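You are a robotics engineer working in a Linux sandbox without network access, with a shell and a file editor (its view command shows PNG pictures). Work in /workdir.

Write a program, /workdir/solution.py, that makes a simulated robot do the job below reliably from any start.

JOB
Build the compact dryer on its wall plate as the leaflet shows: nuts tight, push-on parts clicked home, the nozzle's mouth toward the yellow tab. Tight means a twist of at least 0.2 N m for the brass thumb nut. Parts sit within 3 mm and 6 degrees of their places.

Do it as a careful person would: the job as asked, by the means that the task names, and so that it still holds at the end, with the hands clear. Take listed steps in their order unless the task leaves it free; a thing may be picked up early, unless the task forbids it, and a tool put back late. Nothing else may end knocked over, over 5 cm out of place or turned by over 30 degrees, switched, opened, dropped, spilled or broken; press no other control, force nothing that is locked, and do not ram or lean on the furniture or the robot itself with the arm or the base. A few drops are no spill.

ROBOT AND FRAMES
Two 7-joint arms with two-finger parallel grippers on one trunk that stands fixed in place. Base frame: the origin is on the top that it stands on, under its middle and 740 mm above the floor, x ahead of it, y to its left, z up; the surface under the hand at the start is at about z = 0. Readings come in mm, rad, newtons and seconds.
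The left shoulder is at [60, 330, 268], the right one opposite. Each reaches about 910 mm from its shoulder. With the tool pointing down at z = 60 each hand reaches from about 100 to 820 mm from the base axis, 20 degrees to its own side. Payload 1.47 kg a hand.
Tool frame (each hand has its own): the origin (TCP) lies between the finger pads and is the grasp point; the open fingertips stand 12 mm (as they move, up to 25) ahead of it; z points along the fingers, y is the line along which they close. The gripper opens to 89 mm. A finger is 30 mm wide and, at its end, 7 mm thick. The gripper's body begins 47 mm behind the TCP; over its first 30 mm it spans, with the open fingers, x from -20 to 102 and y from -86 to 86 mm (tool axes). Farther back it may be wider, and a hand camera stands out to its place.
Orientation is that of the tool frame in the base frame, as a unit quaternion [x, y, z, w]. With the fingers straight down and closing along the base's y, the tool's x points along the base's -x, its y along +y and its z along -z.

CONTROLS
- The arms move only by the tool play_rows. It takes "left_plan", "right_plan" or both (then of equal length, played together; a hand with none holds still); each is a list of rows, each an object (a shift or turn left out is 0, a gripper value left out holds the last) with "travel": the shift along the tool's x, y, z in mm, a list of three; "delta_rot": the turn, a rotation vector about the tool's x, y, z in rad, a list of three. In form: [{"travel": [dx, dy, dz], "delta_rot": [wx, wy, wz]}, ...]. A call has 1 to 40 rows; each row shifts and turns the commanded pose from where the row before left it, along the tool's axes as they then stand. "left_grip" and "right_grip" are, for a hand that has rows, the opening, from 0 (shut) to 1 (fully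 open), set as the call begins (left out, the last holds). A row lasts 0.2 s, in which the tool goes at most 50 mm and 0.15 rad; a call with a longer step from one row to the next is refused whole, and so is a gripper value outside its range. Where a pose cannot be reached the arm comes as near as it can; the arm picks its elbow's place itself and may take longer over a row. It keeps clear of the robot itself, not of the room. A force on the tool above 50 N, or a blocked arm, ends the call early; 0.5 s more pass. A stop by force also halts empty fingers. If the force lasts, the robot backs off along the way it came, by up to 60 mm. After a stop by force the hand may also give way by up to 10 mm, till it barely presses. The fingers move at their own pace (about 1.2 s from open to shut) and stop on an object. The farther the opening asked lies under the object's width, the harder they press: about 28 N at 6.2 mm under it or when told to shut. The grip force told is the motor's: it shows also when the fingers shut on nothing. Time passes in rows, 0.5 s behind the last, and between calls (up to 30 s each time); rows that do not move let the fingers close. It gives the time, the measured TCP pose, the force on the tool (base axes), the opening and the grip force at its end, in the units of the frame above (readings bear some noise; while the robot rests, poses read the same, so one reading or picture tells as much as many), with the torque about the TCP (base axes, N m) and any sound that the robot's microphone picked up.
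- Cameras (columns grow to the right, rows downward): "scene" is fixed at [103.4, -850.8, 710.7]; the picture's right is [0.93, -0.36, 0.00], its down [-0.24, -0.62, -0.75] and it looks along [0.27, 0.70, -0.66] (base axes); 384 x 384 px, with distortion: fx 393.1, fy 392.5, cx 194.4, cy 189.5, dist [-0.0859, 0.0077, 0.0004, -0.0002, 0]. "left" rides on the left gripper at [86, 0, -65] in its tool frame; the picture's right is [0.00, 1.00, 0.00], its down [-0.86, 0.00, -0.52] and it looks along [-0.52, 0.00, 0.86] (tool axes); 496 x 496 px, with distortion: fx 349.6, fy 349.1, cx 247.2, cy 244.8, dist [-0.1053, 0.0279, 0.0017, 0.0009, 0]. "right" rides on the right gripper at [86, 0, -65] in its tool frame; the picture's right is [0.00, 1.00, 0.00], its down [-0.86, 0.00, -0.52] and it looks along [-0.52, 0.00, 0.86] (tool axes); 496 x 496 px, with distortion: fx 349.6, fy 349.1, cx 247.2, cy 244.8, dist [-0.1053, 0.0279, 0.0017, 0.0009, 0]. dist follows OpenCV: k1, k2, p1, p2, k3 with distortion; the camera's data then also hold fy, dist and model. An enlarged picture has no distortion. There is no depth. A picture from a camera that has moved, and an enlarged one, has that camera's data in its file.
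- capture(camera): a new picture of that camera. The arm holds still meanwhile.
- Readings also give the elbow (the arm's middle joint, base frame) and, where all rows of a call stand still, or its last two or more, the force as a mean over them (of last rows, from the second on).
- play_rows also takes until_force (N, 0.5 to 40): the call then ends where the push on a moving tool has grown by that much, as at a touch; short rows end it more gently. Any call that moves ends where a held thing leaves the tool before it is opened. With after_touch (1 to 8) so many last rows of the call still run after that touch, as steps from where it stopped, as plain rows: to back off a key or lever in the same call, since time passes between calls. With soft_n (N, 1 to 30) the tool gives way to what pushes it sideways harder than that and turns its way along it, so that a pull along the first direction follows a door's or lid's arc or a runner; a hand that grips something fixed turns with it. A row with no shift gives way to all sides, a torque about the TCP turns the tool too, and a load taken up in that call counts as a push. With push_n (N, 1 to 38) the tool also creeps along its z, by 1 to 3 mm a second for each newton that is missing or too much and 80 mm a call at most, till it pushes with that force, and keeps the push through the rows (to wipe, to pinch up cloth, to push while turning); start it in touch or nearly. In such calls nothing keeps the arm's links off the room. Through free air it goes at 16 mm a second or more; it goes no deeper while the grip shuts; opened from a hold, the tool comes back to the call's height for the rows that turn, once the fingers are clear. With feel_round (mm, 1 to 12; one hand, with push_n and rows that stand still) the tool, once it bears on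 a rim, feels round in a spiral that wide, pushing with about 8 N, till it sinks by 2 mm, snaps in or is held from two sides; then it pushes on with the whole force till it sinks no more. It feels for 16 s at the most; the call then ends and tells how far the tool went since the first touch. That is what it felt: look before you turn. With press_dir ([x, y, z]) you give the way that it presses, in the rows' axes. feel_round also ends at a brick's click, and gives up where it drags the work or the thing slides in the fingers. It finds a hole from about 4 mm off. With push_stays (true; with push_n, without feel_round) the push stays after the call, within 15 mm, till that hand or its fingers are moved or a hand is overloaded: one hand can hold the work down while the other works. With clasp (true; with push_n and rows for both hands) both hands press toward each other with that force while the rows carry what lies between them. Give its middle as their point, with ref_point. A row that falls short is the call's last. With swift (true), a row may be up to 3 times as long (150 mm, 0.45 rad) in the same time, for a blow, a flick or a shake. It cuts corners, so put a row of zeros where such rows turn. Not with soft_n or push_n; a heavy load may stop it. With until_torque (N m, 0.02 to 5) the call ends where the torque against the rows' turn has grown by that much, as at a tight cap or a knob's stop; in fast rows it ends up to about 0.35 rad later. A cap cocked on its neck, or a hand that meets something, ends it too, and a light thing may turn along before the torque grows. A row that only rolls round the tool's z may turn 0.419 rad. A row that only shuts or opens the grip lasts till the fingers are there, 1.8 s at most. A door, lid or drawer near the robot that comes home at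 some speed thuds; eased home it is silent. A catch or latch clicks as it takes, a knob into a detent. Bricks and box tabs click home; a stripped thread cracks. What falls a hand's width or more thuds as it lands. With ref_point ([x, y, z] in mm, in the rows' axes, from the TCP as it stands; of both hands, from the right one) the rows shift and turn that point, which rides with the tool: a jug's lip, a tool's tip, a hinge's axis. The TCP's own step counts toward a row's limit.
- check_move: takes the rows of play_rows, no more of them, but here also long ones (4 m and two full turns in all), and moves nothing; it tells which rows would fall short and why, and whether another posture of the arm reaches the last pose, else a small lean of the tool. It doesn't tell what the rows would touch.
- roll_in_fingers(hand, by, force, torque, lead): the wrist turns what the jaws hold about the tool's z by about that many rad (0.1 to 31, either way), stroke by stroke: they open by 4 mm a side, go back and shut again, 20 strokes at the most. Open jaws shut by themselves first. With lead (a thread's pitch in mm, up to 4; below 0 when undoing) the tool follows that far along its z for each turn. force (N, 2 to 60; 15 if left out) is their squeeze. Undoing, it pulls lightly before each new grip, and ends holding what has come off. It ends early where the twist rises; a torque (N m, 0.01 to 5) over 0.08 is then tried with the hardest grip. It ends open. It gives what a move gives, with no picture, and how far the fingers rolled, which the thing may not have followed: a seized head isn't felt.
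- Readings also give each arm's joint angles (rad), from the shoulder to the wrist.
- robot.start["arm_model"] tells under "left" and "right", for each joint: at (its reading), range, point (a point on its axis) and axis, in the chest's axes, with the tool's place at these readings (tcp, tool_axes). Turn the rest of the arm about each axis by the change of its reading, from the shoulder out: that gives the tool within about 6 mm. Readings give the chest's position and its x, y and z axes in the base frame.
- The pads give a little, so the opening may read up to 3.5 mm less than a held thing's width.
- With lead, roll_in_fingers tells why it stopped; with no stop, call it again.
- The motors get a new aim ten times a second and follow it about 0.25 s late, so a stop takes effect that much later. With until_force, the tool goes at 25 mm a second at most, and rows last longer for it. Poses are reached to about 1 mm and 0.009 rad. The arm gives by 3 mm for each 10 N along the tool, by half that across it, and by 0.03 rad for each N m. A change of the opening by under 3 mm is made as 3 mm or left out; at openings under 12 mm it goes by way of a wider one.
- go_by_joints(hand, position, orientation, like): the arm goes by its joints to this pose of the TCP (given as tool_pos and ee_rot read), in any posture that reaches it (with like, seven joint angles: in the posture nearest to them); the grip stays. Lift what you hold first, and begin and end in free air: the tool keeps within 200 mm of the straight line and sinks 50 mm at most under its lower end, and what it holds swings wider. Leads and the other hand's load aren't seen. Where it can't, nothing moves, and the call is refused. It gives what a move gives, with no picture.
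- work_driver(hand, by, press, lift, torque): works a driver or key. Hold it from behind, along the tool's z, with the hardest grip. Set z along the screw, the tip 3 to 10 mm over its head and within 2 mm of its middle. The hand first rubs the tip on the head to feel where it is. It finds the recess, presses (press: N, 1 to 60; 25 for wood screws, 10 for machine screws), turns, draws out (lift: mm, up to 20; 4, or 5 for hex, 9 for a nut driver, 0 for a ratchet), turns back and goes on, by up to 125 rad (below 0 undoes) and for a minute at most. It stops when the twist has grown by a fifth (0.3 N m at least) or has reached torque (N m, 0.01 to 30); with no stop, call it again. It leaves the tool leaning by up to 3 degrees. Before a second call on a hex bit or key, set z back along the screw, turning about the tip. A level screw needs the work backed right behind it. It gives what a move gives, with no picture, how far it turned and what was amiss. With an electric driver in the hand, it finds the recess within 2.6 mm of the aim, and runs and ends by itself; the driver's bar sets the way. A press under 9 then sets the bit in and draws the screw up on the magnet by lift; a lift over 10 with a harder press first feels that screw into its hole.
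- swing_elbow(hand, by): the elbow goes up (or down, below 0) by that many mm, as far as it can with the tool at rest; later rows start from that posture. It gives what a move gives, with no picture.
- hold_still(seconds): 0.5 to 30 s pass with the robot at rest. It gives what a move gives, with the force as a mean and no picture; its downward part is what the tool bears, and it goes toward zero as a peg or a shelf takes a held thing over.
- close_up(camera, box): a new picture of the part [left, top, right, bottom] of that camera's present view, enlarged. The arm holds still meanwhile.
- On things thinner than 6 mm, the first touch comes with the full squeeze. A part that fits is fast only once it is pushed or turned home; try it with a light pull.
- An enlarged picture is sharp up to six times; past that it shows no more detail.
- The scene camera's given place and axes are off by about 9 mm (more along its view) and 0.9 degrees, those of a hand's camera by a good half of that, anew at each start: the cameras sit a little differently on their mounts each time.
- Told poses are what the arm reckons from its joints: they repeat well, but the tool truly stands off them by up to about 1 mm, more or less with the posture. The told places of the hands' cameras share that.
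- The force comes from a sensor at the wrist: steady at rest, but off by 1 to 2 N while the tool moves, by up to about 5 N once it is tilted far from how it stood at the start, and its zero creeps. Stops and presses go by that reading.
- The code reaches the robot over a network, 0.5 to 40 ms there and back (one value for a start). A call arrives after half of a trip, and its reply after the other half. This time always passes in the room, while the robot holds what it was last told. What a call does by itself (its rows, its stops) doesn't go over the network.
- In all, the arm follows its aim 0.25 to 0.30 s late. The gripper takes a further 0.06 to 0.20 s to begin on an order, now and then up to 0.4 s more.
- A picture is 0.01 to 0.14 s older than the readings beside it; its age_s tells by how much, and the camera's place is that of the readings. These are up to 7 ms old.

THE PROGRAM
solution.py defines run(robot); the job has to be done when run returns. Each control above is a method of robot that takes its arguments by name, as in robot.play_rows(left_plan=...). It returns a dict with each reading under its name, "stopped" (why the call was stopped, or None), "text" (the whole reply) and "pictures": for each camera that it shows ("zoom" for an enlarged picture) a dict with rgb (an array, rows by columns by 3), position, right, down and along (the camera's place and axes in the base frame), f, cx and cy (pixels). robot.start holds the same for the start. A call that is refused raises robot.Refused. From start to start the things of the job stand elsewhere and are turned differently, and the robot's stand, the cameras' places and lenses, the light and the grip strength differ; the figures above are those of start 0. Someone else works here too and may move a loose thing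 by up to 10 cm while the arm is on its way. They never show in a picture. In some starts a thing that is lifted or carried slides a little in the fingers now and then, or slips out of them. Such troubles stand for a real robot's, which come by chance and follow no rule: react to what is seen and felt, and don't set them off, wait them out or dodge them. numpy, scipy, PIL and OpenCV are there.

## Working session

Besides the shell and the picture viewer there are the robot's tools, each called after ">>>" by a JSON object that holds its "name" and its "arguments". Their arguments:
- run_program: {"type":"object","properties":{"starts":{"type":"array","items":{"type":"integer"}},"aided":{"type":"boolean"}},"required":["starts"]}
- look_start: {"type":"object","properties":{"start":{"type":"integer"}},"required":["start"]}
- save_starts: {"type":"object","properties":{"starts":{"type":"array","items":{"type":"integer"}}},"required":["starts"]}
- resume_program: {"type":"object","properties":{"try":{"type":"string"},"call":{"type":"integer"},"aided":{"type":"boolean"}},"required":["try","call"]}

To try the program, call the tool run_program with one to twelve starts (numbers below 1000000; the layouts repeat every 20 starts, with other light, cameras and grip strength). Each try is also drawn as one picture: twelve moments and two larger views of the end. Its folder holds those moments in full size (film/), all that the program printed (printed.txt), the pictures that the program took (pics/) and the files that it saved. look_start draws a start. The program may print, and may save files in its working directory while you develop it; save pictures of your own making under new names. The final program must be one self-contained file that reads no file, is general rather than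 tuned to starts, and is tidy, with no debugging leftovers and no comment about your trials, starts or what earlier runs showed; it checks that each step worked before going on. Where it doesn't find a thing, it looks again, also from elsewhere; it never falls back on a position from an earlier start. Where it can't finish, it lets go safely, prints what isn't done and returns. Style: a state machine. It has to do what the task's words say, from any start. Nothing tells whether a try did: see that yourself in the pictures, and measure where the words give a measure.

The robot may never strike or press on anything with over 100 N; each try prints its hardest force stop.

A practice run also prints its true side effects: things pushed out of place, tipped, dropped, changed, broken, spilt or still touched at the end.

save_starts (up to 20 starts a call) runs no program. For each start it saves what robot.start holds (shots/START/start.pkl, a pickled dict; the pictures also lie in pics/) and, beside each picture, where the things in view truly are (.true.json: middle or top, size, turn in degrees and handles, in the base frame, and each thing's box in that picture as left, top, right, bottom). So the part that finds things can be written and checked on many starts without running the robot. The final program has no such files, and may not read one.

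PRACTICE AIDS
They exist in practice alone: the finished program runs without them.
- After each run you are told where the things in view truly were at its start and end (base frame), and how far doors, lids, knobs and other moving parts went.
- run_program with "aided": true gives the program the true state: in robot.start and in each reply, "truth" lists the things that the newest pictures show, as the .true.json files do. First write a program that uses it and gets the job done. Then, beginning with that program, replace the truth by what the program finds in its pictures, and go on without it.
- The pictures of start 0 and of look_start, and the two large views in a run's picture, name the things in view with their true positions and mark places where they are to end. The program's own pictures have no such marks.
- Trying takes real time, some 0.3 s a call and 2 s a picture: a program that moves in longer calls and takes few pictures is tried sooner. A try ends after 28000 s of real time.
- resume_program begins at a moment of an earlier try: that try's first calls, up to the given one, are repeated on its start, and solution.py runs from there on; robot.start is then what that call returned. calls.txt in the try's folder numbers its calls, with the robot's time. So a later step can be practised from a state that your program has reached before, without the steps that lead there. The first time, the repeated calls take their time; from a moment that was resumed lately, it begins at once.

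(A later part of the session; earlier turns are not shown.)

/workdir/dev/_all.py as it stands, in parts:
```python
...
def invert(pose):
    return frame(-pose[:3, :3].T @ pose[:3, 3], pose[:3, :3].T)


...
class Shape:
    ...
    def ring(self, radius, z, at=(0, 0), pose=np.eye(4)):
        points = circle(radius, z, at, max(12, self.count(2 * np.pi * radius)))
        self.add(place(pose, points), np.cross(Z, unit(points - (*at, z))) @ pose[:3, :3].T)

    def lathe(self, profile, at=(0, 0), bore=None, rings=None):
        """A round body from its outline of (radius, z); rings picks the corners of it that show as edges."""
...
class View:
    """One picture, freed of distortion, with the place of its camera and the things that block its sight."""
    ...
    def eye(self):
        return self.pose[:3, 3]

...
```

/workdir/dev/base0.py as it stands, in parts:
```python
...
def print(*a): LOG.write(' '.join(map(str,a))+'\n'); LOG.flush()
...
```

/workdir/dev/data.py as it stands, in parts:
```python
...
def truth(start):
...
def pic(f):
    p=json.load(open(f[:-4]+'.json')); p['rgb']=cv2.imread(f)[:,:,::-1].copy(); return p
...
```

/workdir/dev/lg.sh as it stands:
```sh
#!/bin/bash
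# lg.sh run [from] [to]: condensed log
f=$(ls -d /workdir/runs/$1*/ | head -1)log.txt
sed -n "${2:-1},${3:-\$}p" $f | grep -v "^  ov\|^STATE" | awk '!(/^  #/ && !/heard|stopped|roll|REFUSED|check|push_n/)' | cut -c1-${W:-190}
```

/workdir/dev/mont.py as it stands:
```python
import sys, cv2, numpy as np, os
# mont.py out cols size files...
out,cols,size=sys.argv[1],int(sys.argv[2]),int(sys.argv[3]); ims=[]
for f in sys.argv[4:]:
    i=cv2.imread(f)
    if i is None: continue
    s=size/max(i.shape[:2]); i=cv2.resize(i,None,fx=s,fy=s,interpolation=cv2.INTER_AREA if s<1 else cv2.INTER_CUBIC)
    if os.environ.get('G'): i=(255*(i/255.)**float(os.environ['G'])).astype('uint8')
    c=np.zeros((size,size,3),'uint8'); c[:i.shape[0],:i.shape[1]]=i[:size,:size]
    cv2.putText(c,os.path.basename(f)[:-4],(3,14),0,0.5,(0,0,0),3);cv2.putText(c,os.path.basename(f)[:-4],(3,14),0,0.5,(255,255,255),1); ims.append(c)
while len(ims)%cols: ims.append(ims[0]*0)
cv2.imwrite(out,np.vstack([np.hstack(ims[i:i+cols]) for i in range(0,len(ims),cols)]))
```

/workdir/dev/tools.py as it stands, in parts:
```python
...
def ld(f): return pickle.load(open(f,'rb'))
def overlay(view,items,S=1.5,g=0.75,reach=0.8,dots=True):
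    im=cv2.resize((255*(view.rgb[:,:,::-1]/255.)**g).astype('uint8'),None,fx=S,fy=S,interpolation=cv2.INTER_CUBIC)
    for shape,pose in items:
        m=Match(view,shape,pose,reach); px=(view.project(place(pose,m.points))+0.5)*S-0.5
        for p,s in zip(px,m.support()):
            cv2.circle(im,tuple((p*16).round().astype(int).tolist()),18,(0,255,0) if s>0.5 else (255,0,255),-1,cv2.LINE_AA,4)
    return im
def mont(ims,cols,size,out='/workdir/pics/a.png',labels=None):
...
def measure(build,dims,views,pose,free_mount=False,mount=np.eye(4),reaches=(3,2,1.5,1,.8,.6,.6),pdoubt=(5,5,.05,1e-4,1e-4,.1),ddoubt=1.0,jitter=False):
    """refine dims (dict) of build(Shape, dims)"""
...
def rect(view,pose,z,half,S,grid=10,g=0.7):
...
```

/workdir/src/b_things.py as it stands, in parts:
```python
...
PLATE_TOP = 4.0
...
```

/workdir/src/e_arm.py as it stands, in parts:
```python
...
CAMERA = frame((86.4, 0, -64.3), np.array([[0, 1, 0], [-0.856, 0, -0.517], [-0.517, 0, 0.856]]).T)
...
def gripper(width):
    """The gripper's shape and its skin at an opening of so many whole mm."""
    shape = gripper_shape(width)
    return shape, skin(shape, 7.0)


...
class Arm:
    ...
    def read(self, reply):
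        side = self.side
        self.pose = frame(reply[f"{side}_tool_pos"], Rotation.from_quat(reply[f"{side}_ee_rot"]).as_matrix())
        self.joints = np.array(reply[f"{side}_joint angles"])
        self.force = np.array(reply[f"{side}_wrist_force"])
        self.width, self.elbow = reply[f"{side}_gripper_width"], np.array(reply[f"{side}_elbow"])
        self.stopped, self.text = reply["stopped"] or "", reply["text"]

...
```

```bash
cd /workdir; sed -i '/_KEYS.add/d' dev/dbg.py; sed -i 's/grep -v "^  ov\\|^STATE"/grep -v "^  ov\\|^STATE\\|^KEYS"/' dev/lg.sh; n=$(grep -n "^  #35[0-9]" runs/014_start0/log.txt | tail -1 | cut -d: -f1); W=330 dev/lg.sh 014 $n | head -70; grep -n "^shows fan \|^base\|^verify" -A1 runs/014_start0/log.txt | grep -A1 "fan 0\|base 0.5 \|base 0.4 \|base 0.48\|verify 0.2" | grep ov | tr '\n' ' '
```

```text
hold firm 0.92 [ 0.52 -0.22 -0.37] [-0.03 -0.32 -0.02]
hold loose 0.93 [ 0.96 -0.19 -0.83] [-0.18 -0.22 -0.01]
base 0.65 [0.38 0.13 0.15] -0.05 loose 0.66 [0.19 0.01 0.81] [ 0.18 -0.2  -0.  ]
hold firm 0.93 [ 0.06 -0.43 -0.33] [-0.04 -0.06 -0.04]
hold loose 0.94 [ 0.48 -0.41 -0.71] [-0.18  0.17 -0.06]
base 0.69 [-0.41  0.05  0.  ] -0.04 loose 0.69 [-0.37  0.09 -0.01] [-0.06  0.04  0.01]
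  #368 t557.2 play r plan=7 until_force=5 [400.6, -42.0, 112.3] F [-0.4, 0.0, -0.1] w 24.9 stopped in row 4 (right hand): FORCE
touch 10.33 [-0.4  0.  -0.1] [-0.1  0. ]
  #369 t621.0 roll r by=31 force=15 torque=0.3 lead=1.0 [400.6, -42.4, 108.8] F [0.0, 0.1, 0.4] w 38.0 fingers rolled: 18.5 | strokes: 7
  #370 t683.9 roll r by=31 force=15 torque=0.3 lead=1.0 [401.0, -41.9, 105.8] F [0.0, -0.1, 0.6] w 37.6 fingers rolled: 15.708 | strokes: 6
  #371 t728.7 roll r by=31 force=15 torque=0.3 lead=1.0 [400.7, -41.5, 104.1] F [-0.1, 0.0, 0.6] w 37.6 fingers rolled: 6.336 | strokes: 5 | stopped: the twist at the wrist rose to the torque asked for
verify 0.93 [ 0.12 -0.04  0.67] [ 0.18 -0.13  0.01]
CHECKPOINT 375
  #378 check: left hand would fall short: row 29, 30 (row 29: the arm would meet the other arm; short by 23.0 mm and 0.0 rad; no clear posture reaches the last pose from here; it does with the tool turned by [-0.50
  #379 check: left hand would fall short: row 29, 30 (row 29: the arm would meet the other arm; short by 23.0 mm and 0.017 rad; no clear posture reaches the last pose from here)
  #380 check: left hand would fall short: row 29, 30 (row 29: the arm would meet the other arm; short by 23.0 mm and 0.017 rad; no clear posture reaches the last pose from here; it does with the tool turned by [-0.
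  #381 check: left hand would fall short: row 27, 28, 29, 30 (row 27: the arm would meet the other arm; short by 14.0 mm and 0.035 rad; no clear posture reaches the last pose from here)
  #382 check: left hand would fall short: row 29, 30 (row 29: the arm would meet the other arm; short by 23.0 mm and 0.017 rad; no clear posture reaches the last pose from here; it does with the tool turned by [-0.
  #383 check: left hand would fall short: row 29, 30 (row 29: the arm would meet the other arm; short by 23.0 mm and 0.017 rad; no clear posture reaches the last pose from here; it does with the tool turned by [-0.
  #384 check: left hand would fall short: row 29, 30 (row 29: the arm would meet the other arm; short by 23.0 mm and 0.0 rad; no clear posture reaches the last pose from here; it does with the tool turned by [-0.08
  #385 check: left hand would fall short: row 28 (row 28: the arm would meet the robot's body; short by 38.0 mm and 0.017 rad; no clear posture reaches the last pose from here)
  #386 check: left hand would fall short: row 27 (row 27: the arm would meet the robot's body; short by 29.0 mm and 0.017 rad; no clear posture reaches the last pose from here)
transfer thumb nut left False 24.8 50.8 pick [-79.83 677.85  31.6   82.39  -0.35   0.05] put [-74.52 615.31  31.6   40.15  -0.23   0.27] [ 220. -260.    0.]
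shows thumb nut 0.89 0.95 [ 174.75 -338.12    9.9 ] 1.0
inspect 0.81 0.0
shows thumb nut 0.85 0.74 [ 174.66 -338.36   10.49] 1.0
grasp off [-0.42  0.16 -1.2 ]
hold firm 0.92 [ 0.29  0.28 -0.3 ] [ 0.   -0.35 -0.27]
hold loose 0.93 [ 0.91  0.27 -0.87] [ 0.01 -0.19 -0.23]
  #399 t767.8 play l plan=7 until_force=2.5 [225.3, -262.4, 31.3] F [-0.4, 1.1, 1.8] w 24.9 stopped in row 7 (left hand): FORCE
transfer thumb nut left True 24.8 50.8 pick [-74.83 611.41  32.98  -4.54   0.     0.  ] put [-37.66 430.71 103.29 -22.38  -0.     0.  ] [400.92  66.9   70.31]
shows thumb nut 0.88 0.91 [ 220.86 -259.32    9.9 ] 1.0
inspect 1.09 0.0
shows thumb nut 0.9 0.93 [ 220.71 -259.45   10.15] 1.0
grasp off [ 1.13 -0.25 -0.63]
hold firm 0.91 [-0.39  0.32 -0.32] [-0.01 -0.45 -0.01]
hold loose 0.92 [ 0.08  0.32 -0.83] [-0.1  -0.47  0.  ]
base 0.52 [ 0.39 -1.55 -0.12] -0.28 loose 0.53 [ 0.   -0.88  0.12] [-0.59 -0.35 -0.32]
  #414 t787.4 play l plan=7 until_force=5 [401.6, 66.7, 117.2] F [-0.6, 0.8, 0.7] w 24.9 stopped in row 3 (left hand): FORCE
touch 14.98 [-0.6  0.8  0.7] [ 1.2 -0.6]
  #415 t842.8 roll l by=31 force=15 torque=0.3 lead=1.0 [401.6, 66.9, 121.8] F [0.5, -0.5, 1.9] w 6.5 fingers rolled: 5.76 | strokes: 5 | stopped: the grip shut on nothing
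verify 0.93 [-0.24  0.22  6.25] [-0.07 -0.16 -0.  ]
CHECKPOINT 419
transfer heater left False 40.0 66.0 pick [-19.33 403.63  28.9   39.35   0.61  -0.74] put [-19.1  419.39  50.27 -38.05   0.38   0.48] [451.47 200.36   0.  ]
shows heater 0.74 0.97 [450.94 198.99  20.04] -0.0
inspect 1.7 0.43
shows heater 0.67 0.98 [450.6  198.64  20.  ] -0.0
grasp off [ 0.27  0.89 -0.44]
hold firm 0.82 [ 0.28 -0.05 -0.34] [ 0.    0.06 -0.68]
hold loose 0.84 [ 0.69 -0.07 -0.74] [ 0.01  0.58 -0.7 ]
  #432 t871.7 play l plan=7 until_force=2.5 [456.0, 194.0, 50.5] F [-0.6, 1.3, 2.2] w 40.1 stopped in row 6 (left hand): FORCE
transfer heater left True 40 66 pick [-18.34 412.41  78.76  -8.82   0.    -0.  ] put [-53.16 425.2   83.09  52.88  -0.    -0.  ] [314.84 -10.33   4.33]
shows heater 0.77 0.84 [450.78 200.56  39.01] 1.0
inspect 0.72 0.0
shows heater 0.94 0.93 [450.9  200.22  38.61] 1.0
grasp off [ 0.66  0.32 -0.67]
hold firm 0.79 [-0.06  0.05 -0.95] [ 0.06 -0.2  -0.03]
hold loose 0.81 [ 0.15  0.05 -1.16] [ 0.08 -0.21 -0.  ]
base 0.52 [ 0.91  0.67 -0.26] -0.43 loose 0.51 [ 0.81  0.62 -0.5 ] [ 0.29 -0.46 -0.15]
hold firm 0.76 [0.7  0.42 0.05] [-0.05  0.21  0.01]
hold loose 0.74 [0.94 0.41 0.32] [-0.04  0.99  0.03]
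base 0.57 [-0.17 -0.96 -0.12] -0.51 loose 0.56 [-0.18 -0.99  0.01] [ 0.15 -0.5  -0.04]
hold firm 0.76 [-0.16 -0.18 -0.09] [ 0.01 -0.15 -0.01]
hold loose 0.76 [-0.13 -0.17 -0.11] [ 0.01 -0.15 -0.01]
base 0.57 [0.07 0.26 0.05] -0.49 loose 0.58 [0.16 0.17 0.42] [ 0.23 -0.45 -0.06]
  #453 t893.2 play l plan=8 until_force=5 [315.1, -9.8, 84.1] F [-0.1, 0.9, 1.7] w 40.1 stopped in row 8 (left hand): FORCE
touch 1.79 [-0.1  0.9  1.7] [ 0.6 -1.1]
  #454 t895.7 play l plan=10 until_force=24 [317.0, -9.7, 77.8] F [-3.0, 8.9, 21.8] w 40.1 heard: snap
pushed -4.51 [-3.   8.9 21.8] [ 2.5 -1. ]
SETBACK the left arm did not get there: it fell short
272-  ov034 281-  ov035 289-  ov036 295-  ov037 306-  ov039 313-  ov042 321-  ov045 338-  ov047 381-  ov053 
```

```bash
cd /workdir; python3 dev/mont.py pics/a.png 4 400 runs/014_start0/ov/03[4-9]*.jpg runs/014_start0/ov/04[0-5]*.jpg; grep -n "#45[4-9]\|#46[0-9]" runs/014_start0/log.txt | cut -c1-250; tail -5 runs/014_start0/log.txt | cut -c1-200
```

```text
612:  #454 t895.7 play l plan=10 until_force=24 [317.0, -9.7, 77.8] F [-3.0, 8.9, 21.8] w 40.1 heard: snap
615:  #455 t897.3 play l plan=2 grip=0.54 [317.0, -9.6, 77.8] F [-0.6, 0.7, 0.3] w 48.1 
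616:  #456 t898.3 play l plan=2 [314.3, -8.7, 114.8] F [-0.7, 0.8, -0.1] w 48.1 
619:  #457 t899.7 play l plan=2 grip=0.74 [314.5, -9.3, 114.8] F [-0.6, 1.0, 0.0] w 65.9 
620:  #458 t900.9 play l plan=3 [314.6, -8.3, 180.1] F [-0.3, 0.4, 0.0] w 65.9 
622:  #460 t903.9 play l plan=12 [291.7, 21.6, 420.4] F [-0.3, -0.4, -0.7] w 65.9 
623:  #463 t908.5 play l plan=19 [305.6, 474.4, 419.5] F [0.0, 0.6, -0.9] w 65.9 
625:  #464 t909.9 swin l by=87.03 [306.1, 474.0, 419.7] F [0.0, 0.4, -0.8] w 65.9 left hand out of reach, approached as far as the arm can: row 1
626:  #467 t912.6 play l plan=9 [304.1, 185.2, 419.8] F [0.1, -0.2, -1.2] w 65.9 
missing ['heater']
CHECKPOINT 523
STATE choose heater
STATE finish heater
  #525 t999.6 play r plan=27 [335.2, -659.1, 430.3] F [-0.2, 0.4, 0.7] w 88.7 
```

View /workdir/pics/a.png

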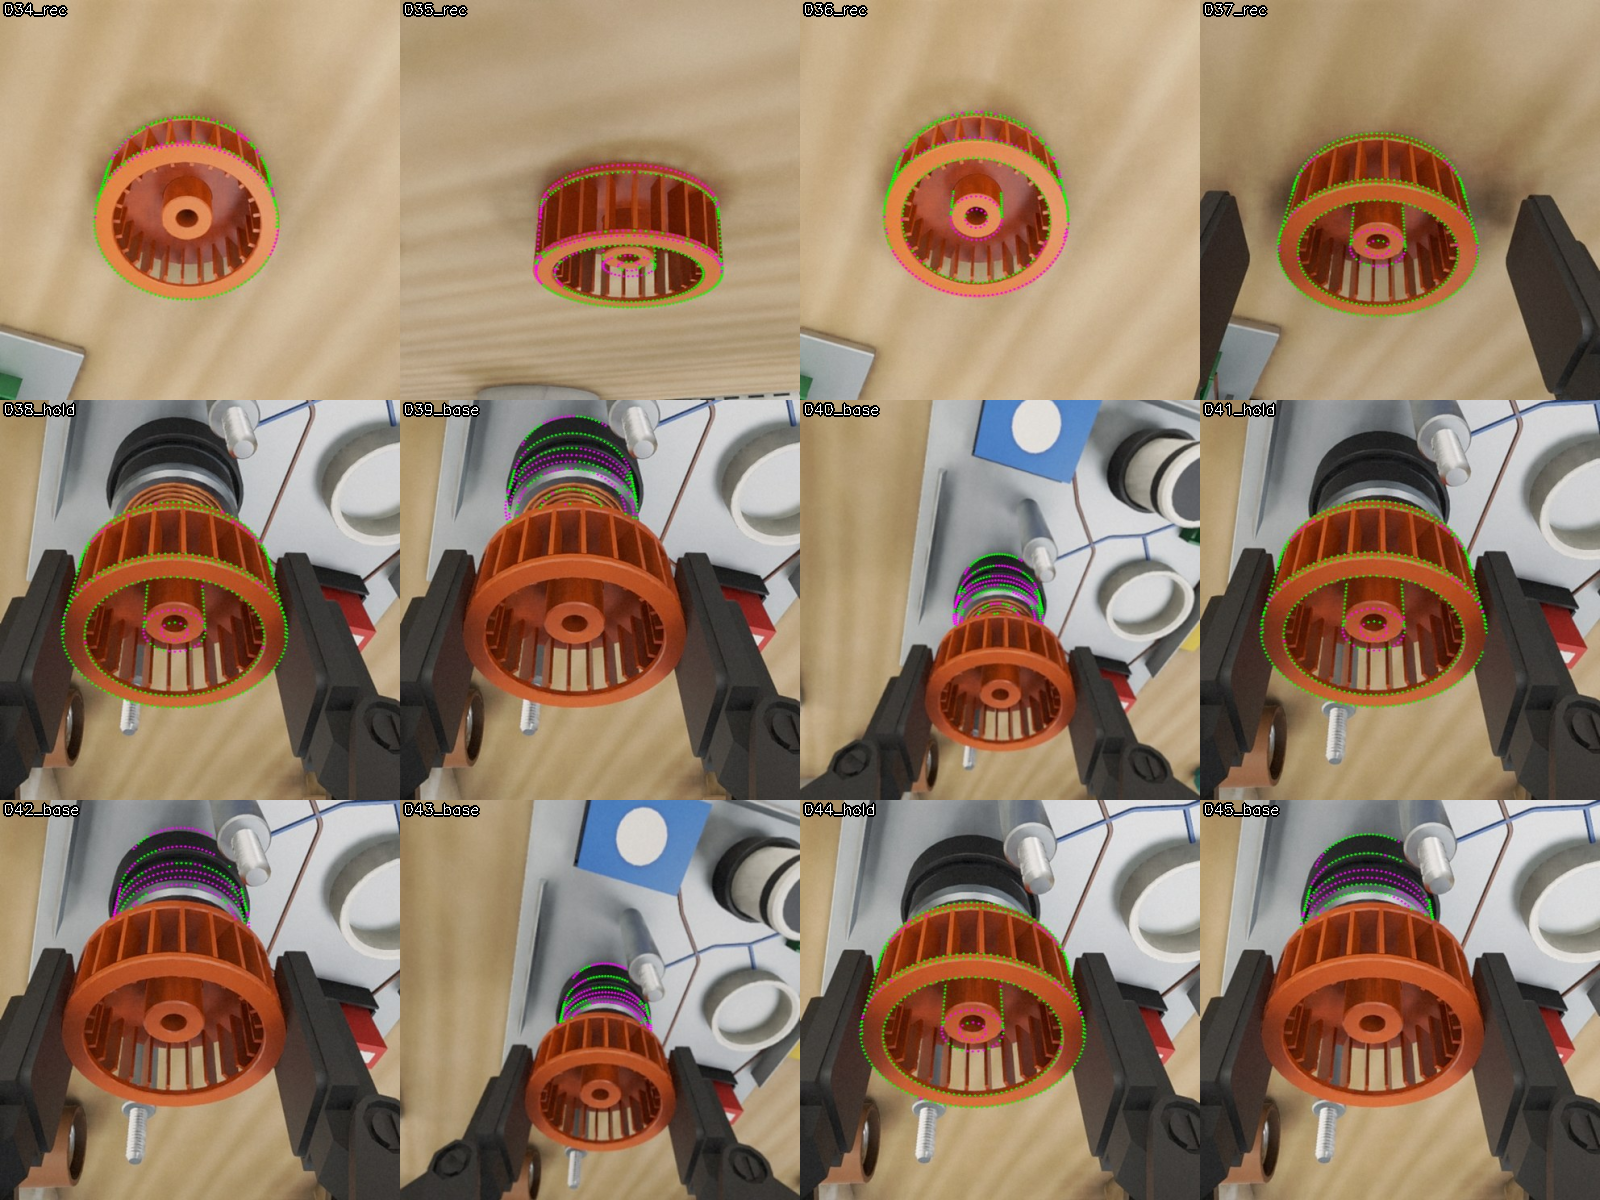

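```bash
cd /workdir; cat >> dev/data.py <<'E'
def ov(run,n):
    f=glob.glob(f'/workdir/runs/{run}*/ov/{n:03d}_*.pkl')[0]; d=ld(f); P=d['told']
    v=View(dict(rgb=cv2.imdecode(d['png'],1),f=d['focal'],cx=d['centre'][0],cy=d['centre'][1],position=P[:3,3],right=P[:3,0],down=P[:3,1],along=P[:3,2]),invert(P)@d['pose'])
    v.d=d; v.tool=d['tool']; v.mount=invert(P)@d['pose']; v.blockers=[(gripper(int(round(d['width'])))[0],d['tool'])]; v.p=d['poses'][0] if d['poses'] else None
    return v
E
cat > dev/m_fan.py <<'E'
exec(open('/workdir/dev/data.py').read())
def build(S,d):
    shape = S(1.0)
    shape.lathe([(28, 0), (28, d['top'])], bore=22.4,rings=[0,1])
    shape.lathe([(d['hr'], 2), (d['hr'], d['hub'])], rings=[1])
    shape.lathe([(27.5, 0), (27.5, 2.2)], rings=[])
    for radius, z in ((d['ri'], d['top']), (28, d['z1']), (28, d['z2']), (d['bore'], d['hub'])):
        shape.ring(radius, z)
    return shape
ims=[]
for n in (37,38,41,44):
    v=ov('014',n)
    sh,P,M=measure(build,dict(top=21.6,hr=8,hub=15.5,ri=22.4,z1=2.3,z2=20.1,bore=3.4),[v],v.p,mount=v.mount,reaches=(2,1.5,1,.8,.6,.5),pdoubt=(3,3,3,.01,.01,.001))
    ims.append(overlay(v,[(sh,P)]))
mont(ims[:2],2,750)
for t in truth(0): print(t['kind'],t.get('size'))
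E
python3 dev/m_fan.py
```

```text
dims {'top': 21.39, 'hr': 7.97, 'hub': 15.38, 'ri': 22.41, 'z1': 2.08, 'z2': 20.04, 'bore': 3.36}
pose [ 260.84 -195.92    1.39] 6.25 agree 0.903
dims {'top': 21.57, 'hr': 8.02, 'hub': 15.53, 'ri': 22.43, 'z1': 2.17, 'z2': 20.16, 'bore': 3.34}
pose [400.16  10.96  67.53] -0.01 agree 0.88
dims {'top': 21.73, 'hr': 8.04, 'hub': 15.7, 'ri': 22.42, 'z1': 2.33, 'z2': 20.33, 'bore': 3.35}
pose [402.97   8.21  60.84] -0.6 agree 0.894
dims {'top': 21.61, 'hr': 8.0, 'hub': 15.58, 'ri': 22.42, 'z1': 2.23, 'z2': 20.21, 'bore': 3.34}
pose [401.05   5.74  61.32] -0.24 agree 0.875
capacitor [27.0, 27.0, 52.0]
motor [46.0, 46.0, 53.0]
housing [127.0, 92.0, 60.0]
timer [28.0, 36.0, 42.0]
terminal [32.0, 16.0, 28.0]
fuse [14.0, 26.0, 32.0]
fan [56.0, 56.0, 22.0]
nut [25.0, 25.0, 20.0]
nut [25.0, 25.0, 20.0]
filter [53.0, 53.0, 18.0]
heater [40.0, 40.0, 78.0]
cover [195.0, 175.0, 112.0]
nozzle [54.0, 64.0, 42.0]
plate [204.0, 200.0, 82.0]
leaflet [420.0, 193.0, 265.0]
button [28.0, 28.0, 19.0]
```

View /workdir/pics/a.png

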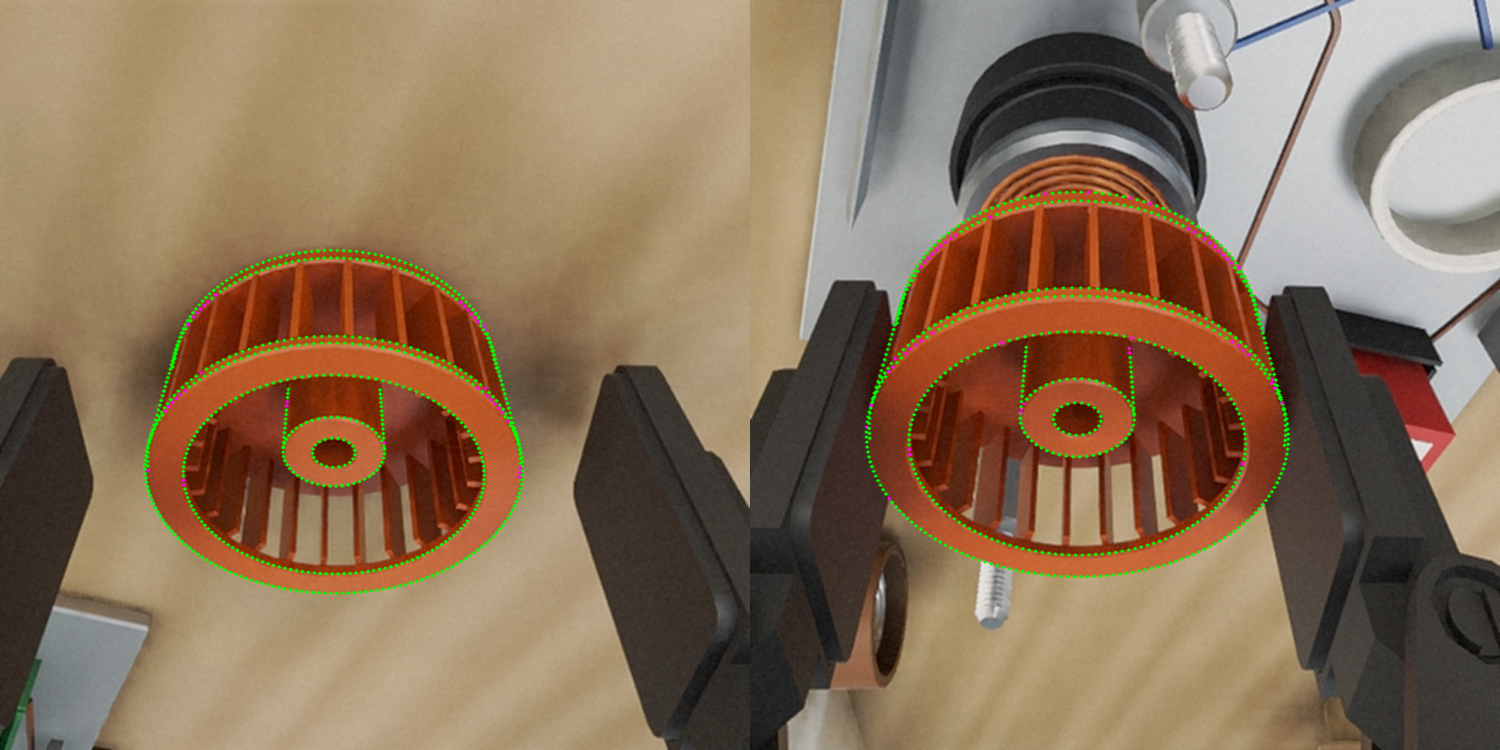

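```bash
cd /workdir; cat dev/m_cal2.py; cat dev/t_survey.py; ls dev/*.pkl; ls runs/010_start21/pics | tr '\n' ' ' | cut -c1-900
```

```text
exec(open('/workdir/dev/data.py').read())
PL=plate_shape(); cal={}; Ms=[]; allv=[]
for run in RUNS:
    tp=[t for t in truth(startof(run)) if t['kind']=='plate'][0]; P=shift(tp['centre'][0]+8,tp['centre'][1],0); G={}
    for v in views_of(run):
        if v.kind!='zoom': side=v.kind
        if v.eye[2]<480 or v.kind!='zoom' and abs(v.eye[1]-P[1,3])<250: G.setdefault(side,[]).append(v)
    for s,g in G.items():
        P2,M,a=calibrate(PL,g,P); print(run,s,len(g),P2[:2,3]-P[:2,3],round(heading(P2[:3,0]),2),M[:3,3],np.degrees(rotvec_of(M)),round(a,2)); cal[run,s]=(M,1.0,P2); Ms.append(M[:3,3])
        allv+=[(v.file,v.pose,P2) for v in g if v.kind=='zoom']
print(np.mean(Ms,0)); pickle.dump(cal,open('dev/cal.pkl','wb')); pickle.dump(allv,open('dev/calviews.pkl','wb'))
def run(robot):
    robot=Spy(robot); arms={s:Arm(robot,s) for s in ('left','right')}; room=Room([])
    for a in arms.values(): a.move(shift(z=430-a.pose[2,3])@a.pose)
    out=[]
    def keep(kind,a,p,truth=None):
        p=dict(p); p['rgb']=cv2.imencode('.png',p['rgb'])[1]; out.append((kind,a.side,a.pose,p,truth))
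    def park(s):
        k=1 if s=='left' else -1
        log('park',arms[s].travel(arms[s].chain.compose([50*k,430,430,0,0,0]),room))
    T={t['name']:t for t in robot.start['truth']}
    park('right'); done=[]
    for s,ys in (('left',(495,165)),('right',(-495,-165))):
        a=arms[s]
        for y in ys:
            log('go',a.travel(viewpoint((340,y,0),520,0,180),room))
            r=robot.capture(camera=s); keep('wide',a,r['pictures'][s],r['truth'])
            for t in r['truth']:
                T[t['name']]=t; c=np.array(t['centre'])
                if abs(c[1]-y)<(166 if abs(y)<200 else 400) and abs(c[1])>=abs(y)-165 and max(t['size'])<150 and t['name'].split()[-1] in 'capacitor motor housing timer block carrier fan nut filter heater nozzle cap'.split():
                    a.lens.pose=a.pose@CAMERA; px=a.lens.project(c[None])[0]; h=42
                    px=px.clip(h,495-h).astype(int)
                    keep('close',a,robot.close_up(camera=s,box=[int(px[0]-h),int(px[1]-h),int(px[0]+h),int(px[1]+h)])['pictures']['zoom'],t)
        if 'dryer wall plate' in T:
            c=np.array(T['dryer wall plate']['centre'],float)+(8,0,0); c[2]=20
            b=heading(c[:2]-a.chain.base); l=T['dryer leaflet']['centre']
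            rm=Room([(leaflet_shape(),shift(l[0]-95,l[1],0))])
            for roll,sl,d in ((0,10,400),(-60,34,290),(-130,18,270),(60,36,380),(130,22,280)):
                ok=a.travel(viewpoint(c+(0,0,0),d,sl,b+180+roll),rm); log('cal',roll,ok)
                if ok:
                    v=a.look(np.vstack([rectangle(216,216,z,c[:2]) for z in (0,30)])); keep('cal',a,robot.last['pictures']['zoom'],T['dryer wall plate'])
            a.move(shift(z=430-a.pose[2,3])@a.pose)
        if s=='left': park('left')
    pickle.dump(out,open('survey.pkl','wb'))
dev/cal.pkl
dev/cal0.pkl
dev/calviews.pkl
dev/id.pkl
dev/mountL0.pkl
000_left.json 000_left.png 000_right.json 000_right.png 000_scene.json 000_scene.png 009_left.json 009_left.png 012_left.json 012_left.png 013_zoom.json 013_zoom.png 014_zoom.json 014_zoom.png 018_zoom.json 018_zoom.png 021_zoom.json 021_zoom.png 025_zoom.json 025_zoom.png 029_zoom.json 029_zoom.png 
```

```bash
cd /workdir; cat > dev/m_plate3.py <<'E'
exec(open('/workdir/dev/data.py').read())
V=[]
for f,pose,P in ld('dev/calviews.pkl'):
    v=View(pic(f)); v.tool=v.told@invert(CAMERA)
    v.told=invert(P)@pose; v.pose=v.told; v.blockers=[(gripper(89)[0],invert(P)@v.tool)]
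    if v.focal/np.linalg.norm(v.eye)>1.3: V.append(v)
print(len(V)); V=V[::2]
def build(S,d):
    shape = S(2.0)
    for at, outer, inner, top in (((d['hx'], d['hy']), d['ho'], d['hi'], d['ht']), ((d['mx'], d['my']), d['mo'], d['mi'], d['mt']), ((d['cx'], d['cy']), d['co'], d['ci'], d['ct'])):
        shape.lathe([(outer, PLATE_TOP), (outer, top)], at, bore=inner)
        shape.ring(inner, PLATE_TOP, at)
        shape.ring(inner + 0.6, top - 0.6, at)
    return shape
sh,P,M=measure(build,dict(hx=-48,hy=0,ho=24.4,hi=21,ht=20.2,mx=36,my=22,mo=27,mi=24,mt=20,cx=-12,cy=-66,co=17.1,ci=14.1,ct=22),V,np.eye(4),reaches=(1.5,1,.8),pdoubt=(1e-3,1e-3,1e-3,1e-5,1e-5,1e-5))
ims=[rect(v,np.eye(4),20,110,3.4) for v in V[:1]]+[overlay(V[2],[(sh,P)])]
mont(ims,2,750)
E
python3 dev/m_plate3.py
```

```text
76
dims {'hx': -48.23, 'hy': 0.02, 'ho': 24.51, 'hi': 21.01, 'ht': 18.06, 'mx': 36.03, 'my': 22.12, 'mo': 26.79, 'mi': 23.97, 'mt': 19.77, 'cx': -12.06, 'cy': -66.17, 'co': 17.0, 'ci': 14.3, 'ct': 21.82}
pose [-0. -0.  0.] 0.0 agree 0.819
```

View /workdir/pics/a.png

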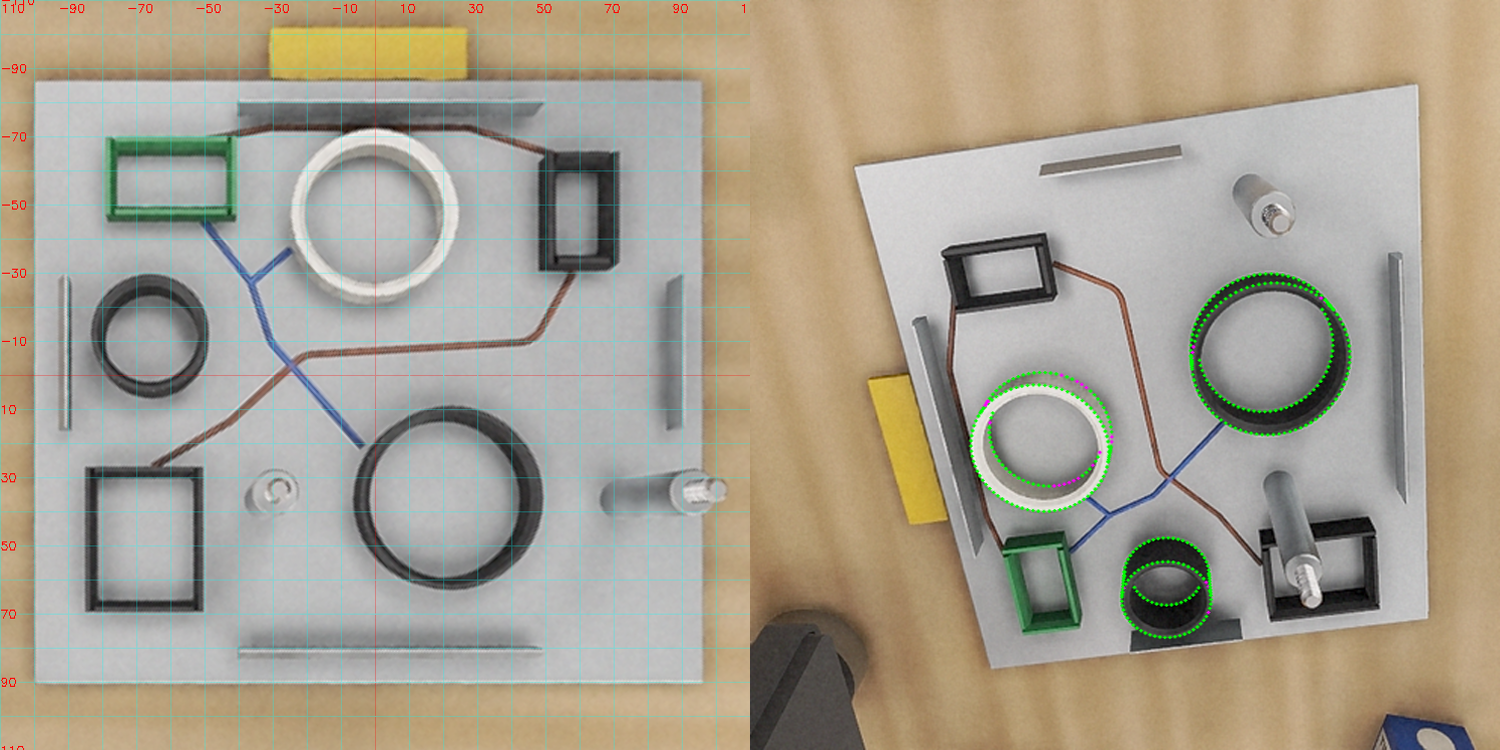

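```bash
cd /workdir; grep -h "commanded pose now" -r runs/00[4-9]*/log.txt runs/00[4-9]*/printed.txt 2>/dev/null | head -2 | cut -c1-600; sed -n 150,200p runs/014_start0/log.txt | grep "^  #" | cut -c1-150; grep -n "CHECKPOINT" runs/014_start0/log.txt | tr '\n' ' '
```

```text
move left [320 250   5] err [0.2 0.6 7.4] [-0.002 -0.004  0.   ] stopped in row 13 (left hand): the force on the tool changed by as much as was asked; the commanded pose now lies on the row's line, as far along as the tool got []
move left [320 250   5] err [ 0.4  0.3 14.6] [ 0.001 -0.003  0.002] stopped in row 10 (left hand): the force on the tool changed by as much as was asked; the commanded pose now lies on the row's line, as far along as the tool got []
  #233 t351.1 play r plan=2 grip=0.27 [449.8, -189.0, 46.0] F [0.2, -0.1, 0.6] w 35.9 
  #235 t355.6 play r plan=19 [412.8, -77.7, 71.8] F [0.3, 0.0, -0.3] w 35.9 
  #238 t356.7 play r plan=1 [413.2, -77.9, 65.5] F [0.3, 0.1, 0.0] w 35.9 
  #239 t358.0 play r plan=7 until_force=5 [413.0, -77.6, 60.3] F [0.1, 0.0, 0.0] w 35.9 stopped in row 4 (right hand): FORCE
  #240 t361.5 play r plan=16 until_force=24 [412.9, -77.5, 49.8] F [-0.8, -0.4, 1.3] w 35.9 heard: snap | stopped in row 15 (right hand): FORCE
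  #241 t362.9 play r plan=2 grip=0.49 [414.0, -77.8, 49.8] F [0.3, 0.2, 0.1] w 44.1 
  #242 t363.9 play r plan=2 [413.0, -77.3, 94.8] F [0.1, -0.4, 0.5] w 44.1 
  #243 t365.6 play r plan=2 grip=1.0 [413.3, -77.5, 94.9] F [0.0, -0.1, 0.1] w 88.7 
  #246 t372.5 play r plan=29 [334.9, -659.0, 429.0] F [0.7, -0.1, 0.1] w 88.7 
  #248 t380.6 play l plan=37 [199.7, -95.5, 107.4] F [-0.1, 0.8, 0.4] w 88.3 
  #250 t382.6 play l plan=1 grip=0.81 [200.3, -95.8, 83.2] F [-0.3, 0.8, 0.3] w 71.6 
  #251 t385.3 play l plan=11 until_force=8 [200.3, -96.2, 42.4] F [0.1, 0.6, -0.1] w 71.6 
  #253 t387.1 play l plan=2 grip=0.38 [200.4, -96.2, 42.6] F [0.3, 0.8, 0.2] w 46.0 
  #255 t390.4 play l plan=13 [400.8, 12.2, 72.3] F [-0.1, 0.1, -2.7] w 46.0 
83:CHECKPOINT 198 109:CHECKPOINT 212 178:CHECKPOINT 244 221:CHECKPOINT 264 263:CHECKPOINT 284 339:CHECKPOINT 318 382:CHECKPOINT 338 460:CHECKPOINT 375 540:CHECKPOINT 419 650:CHECKPOINT 523 
```

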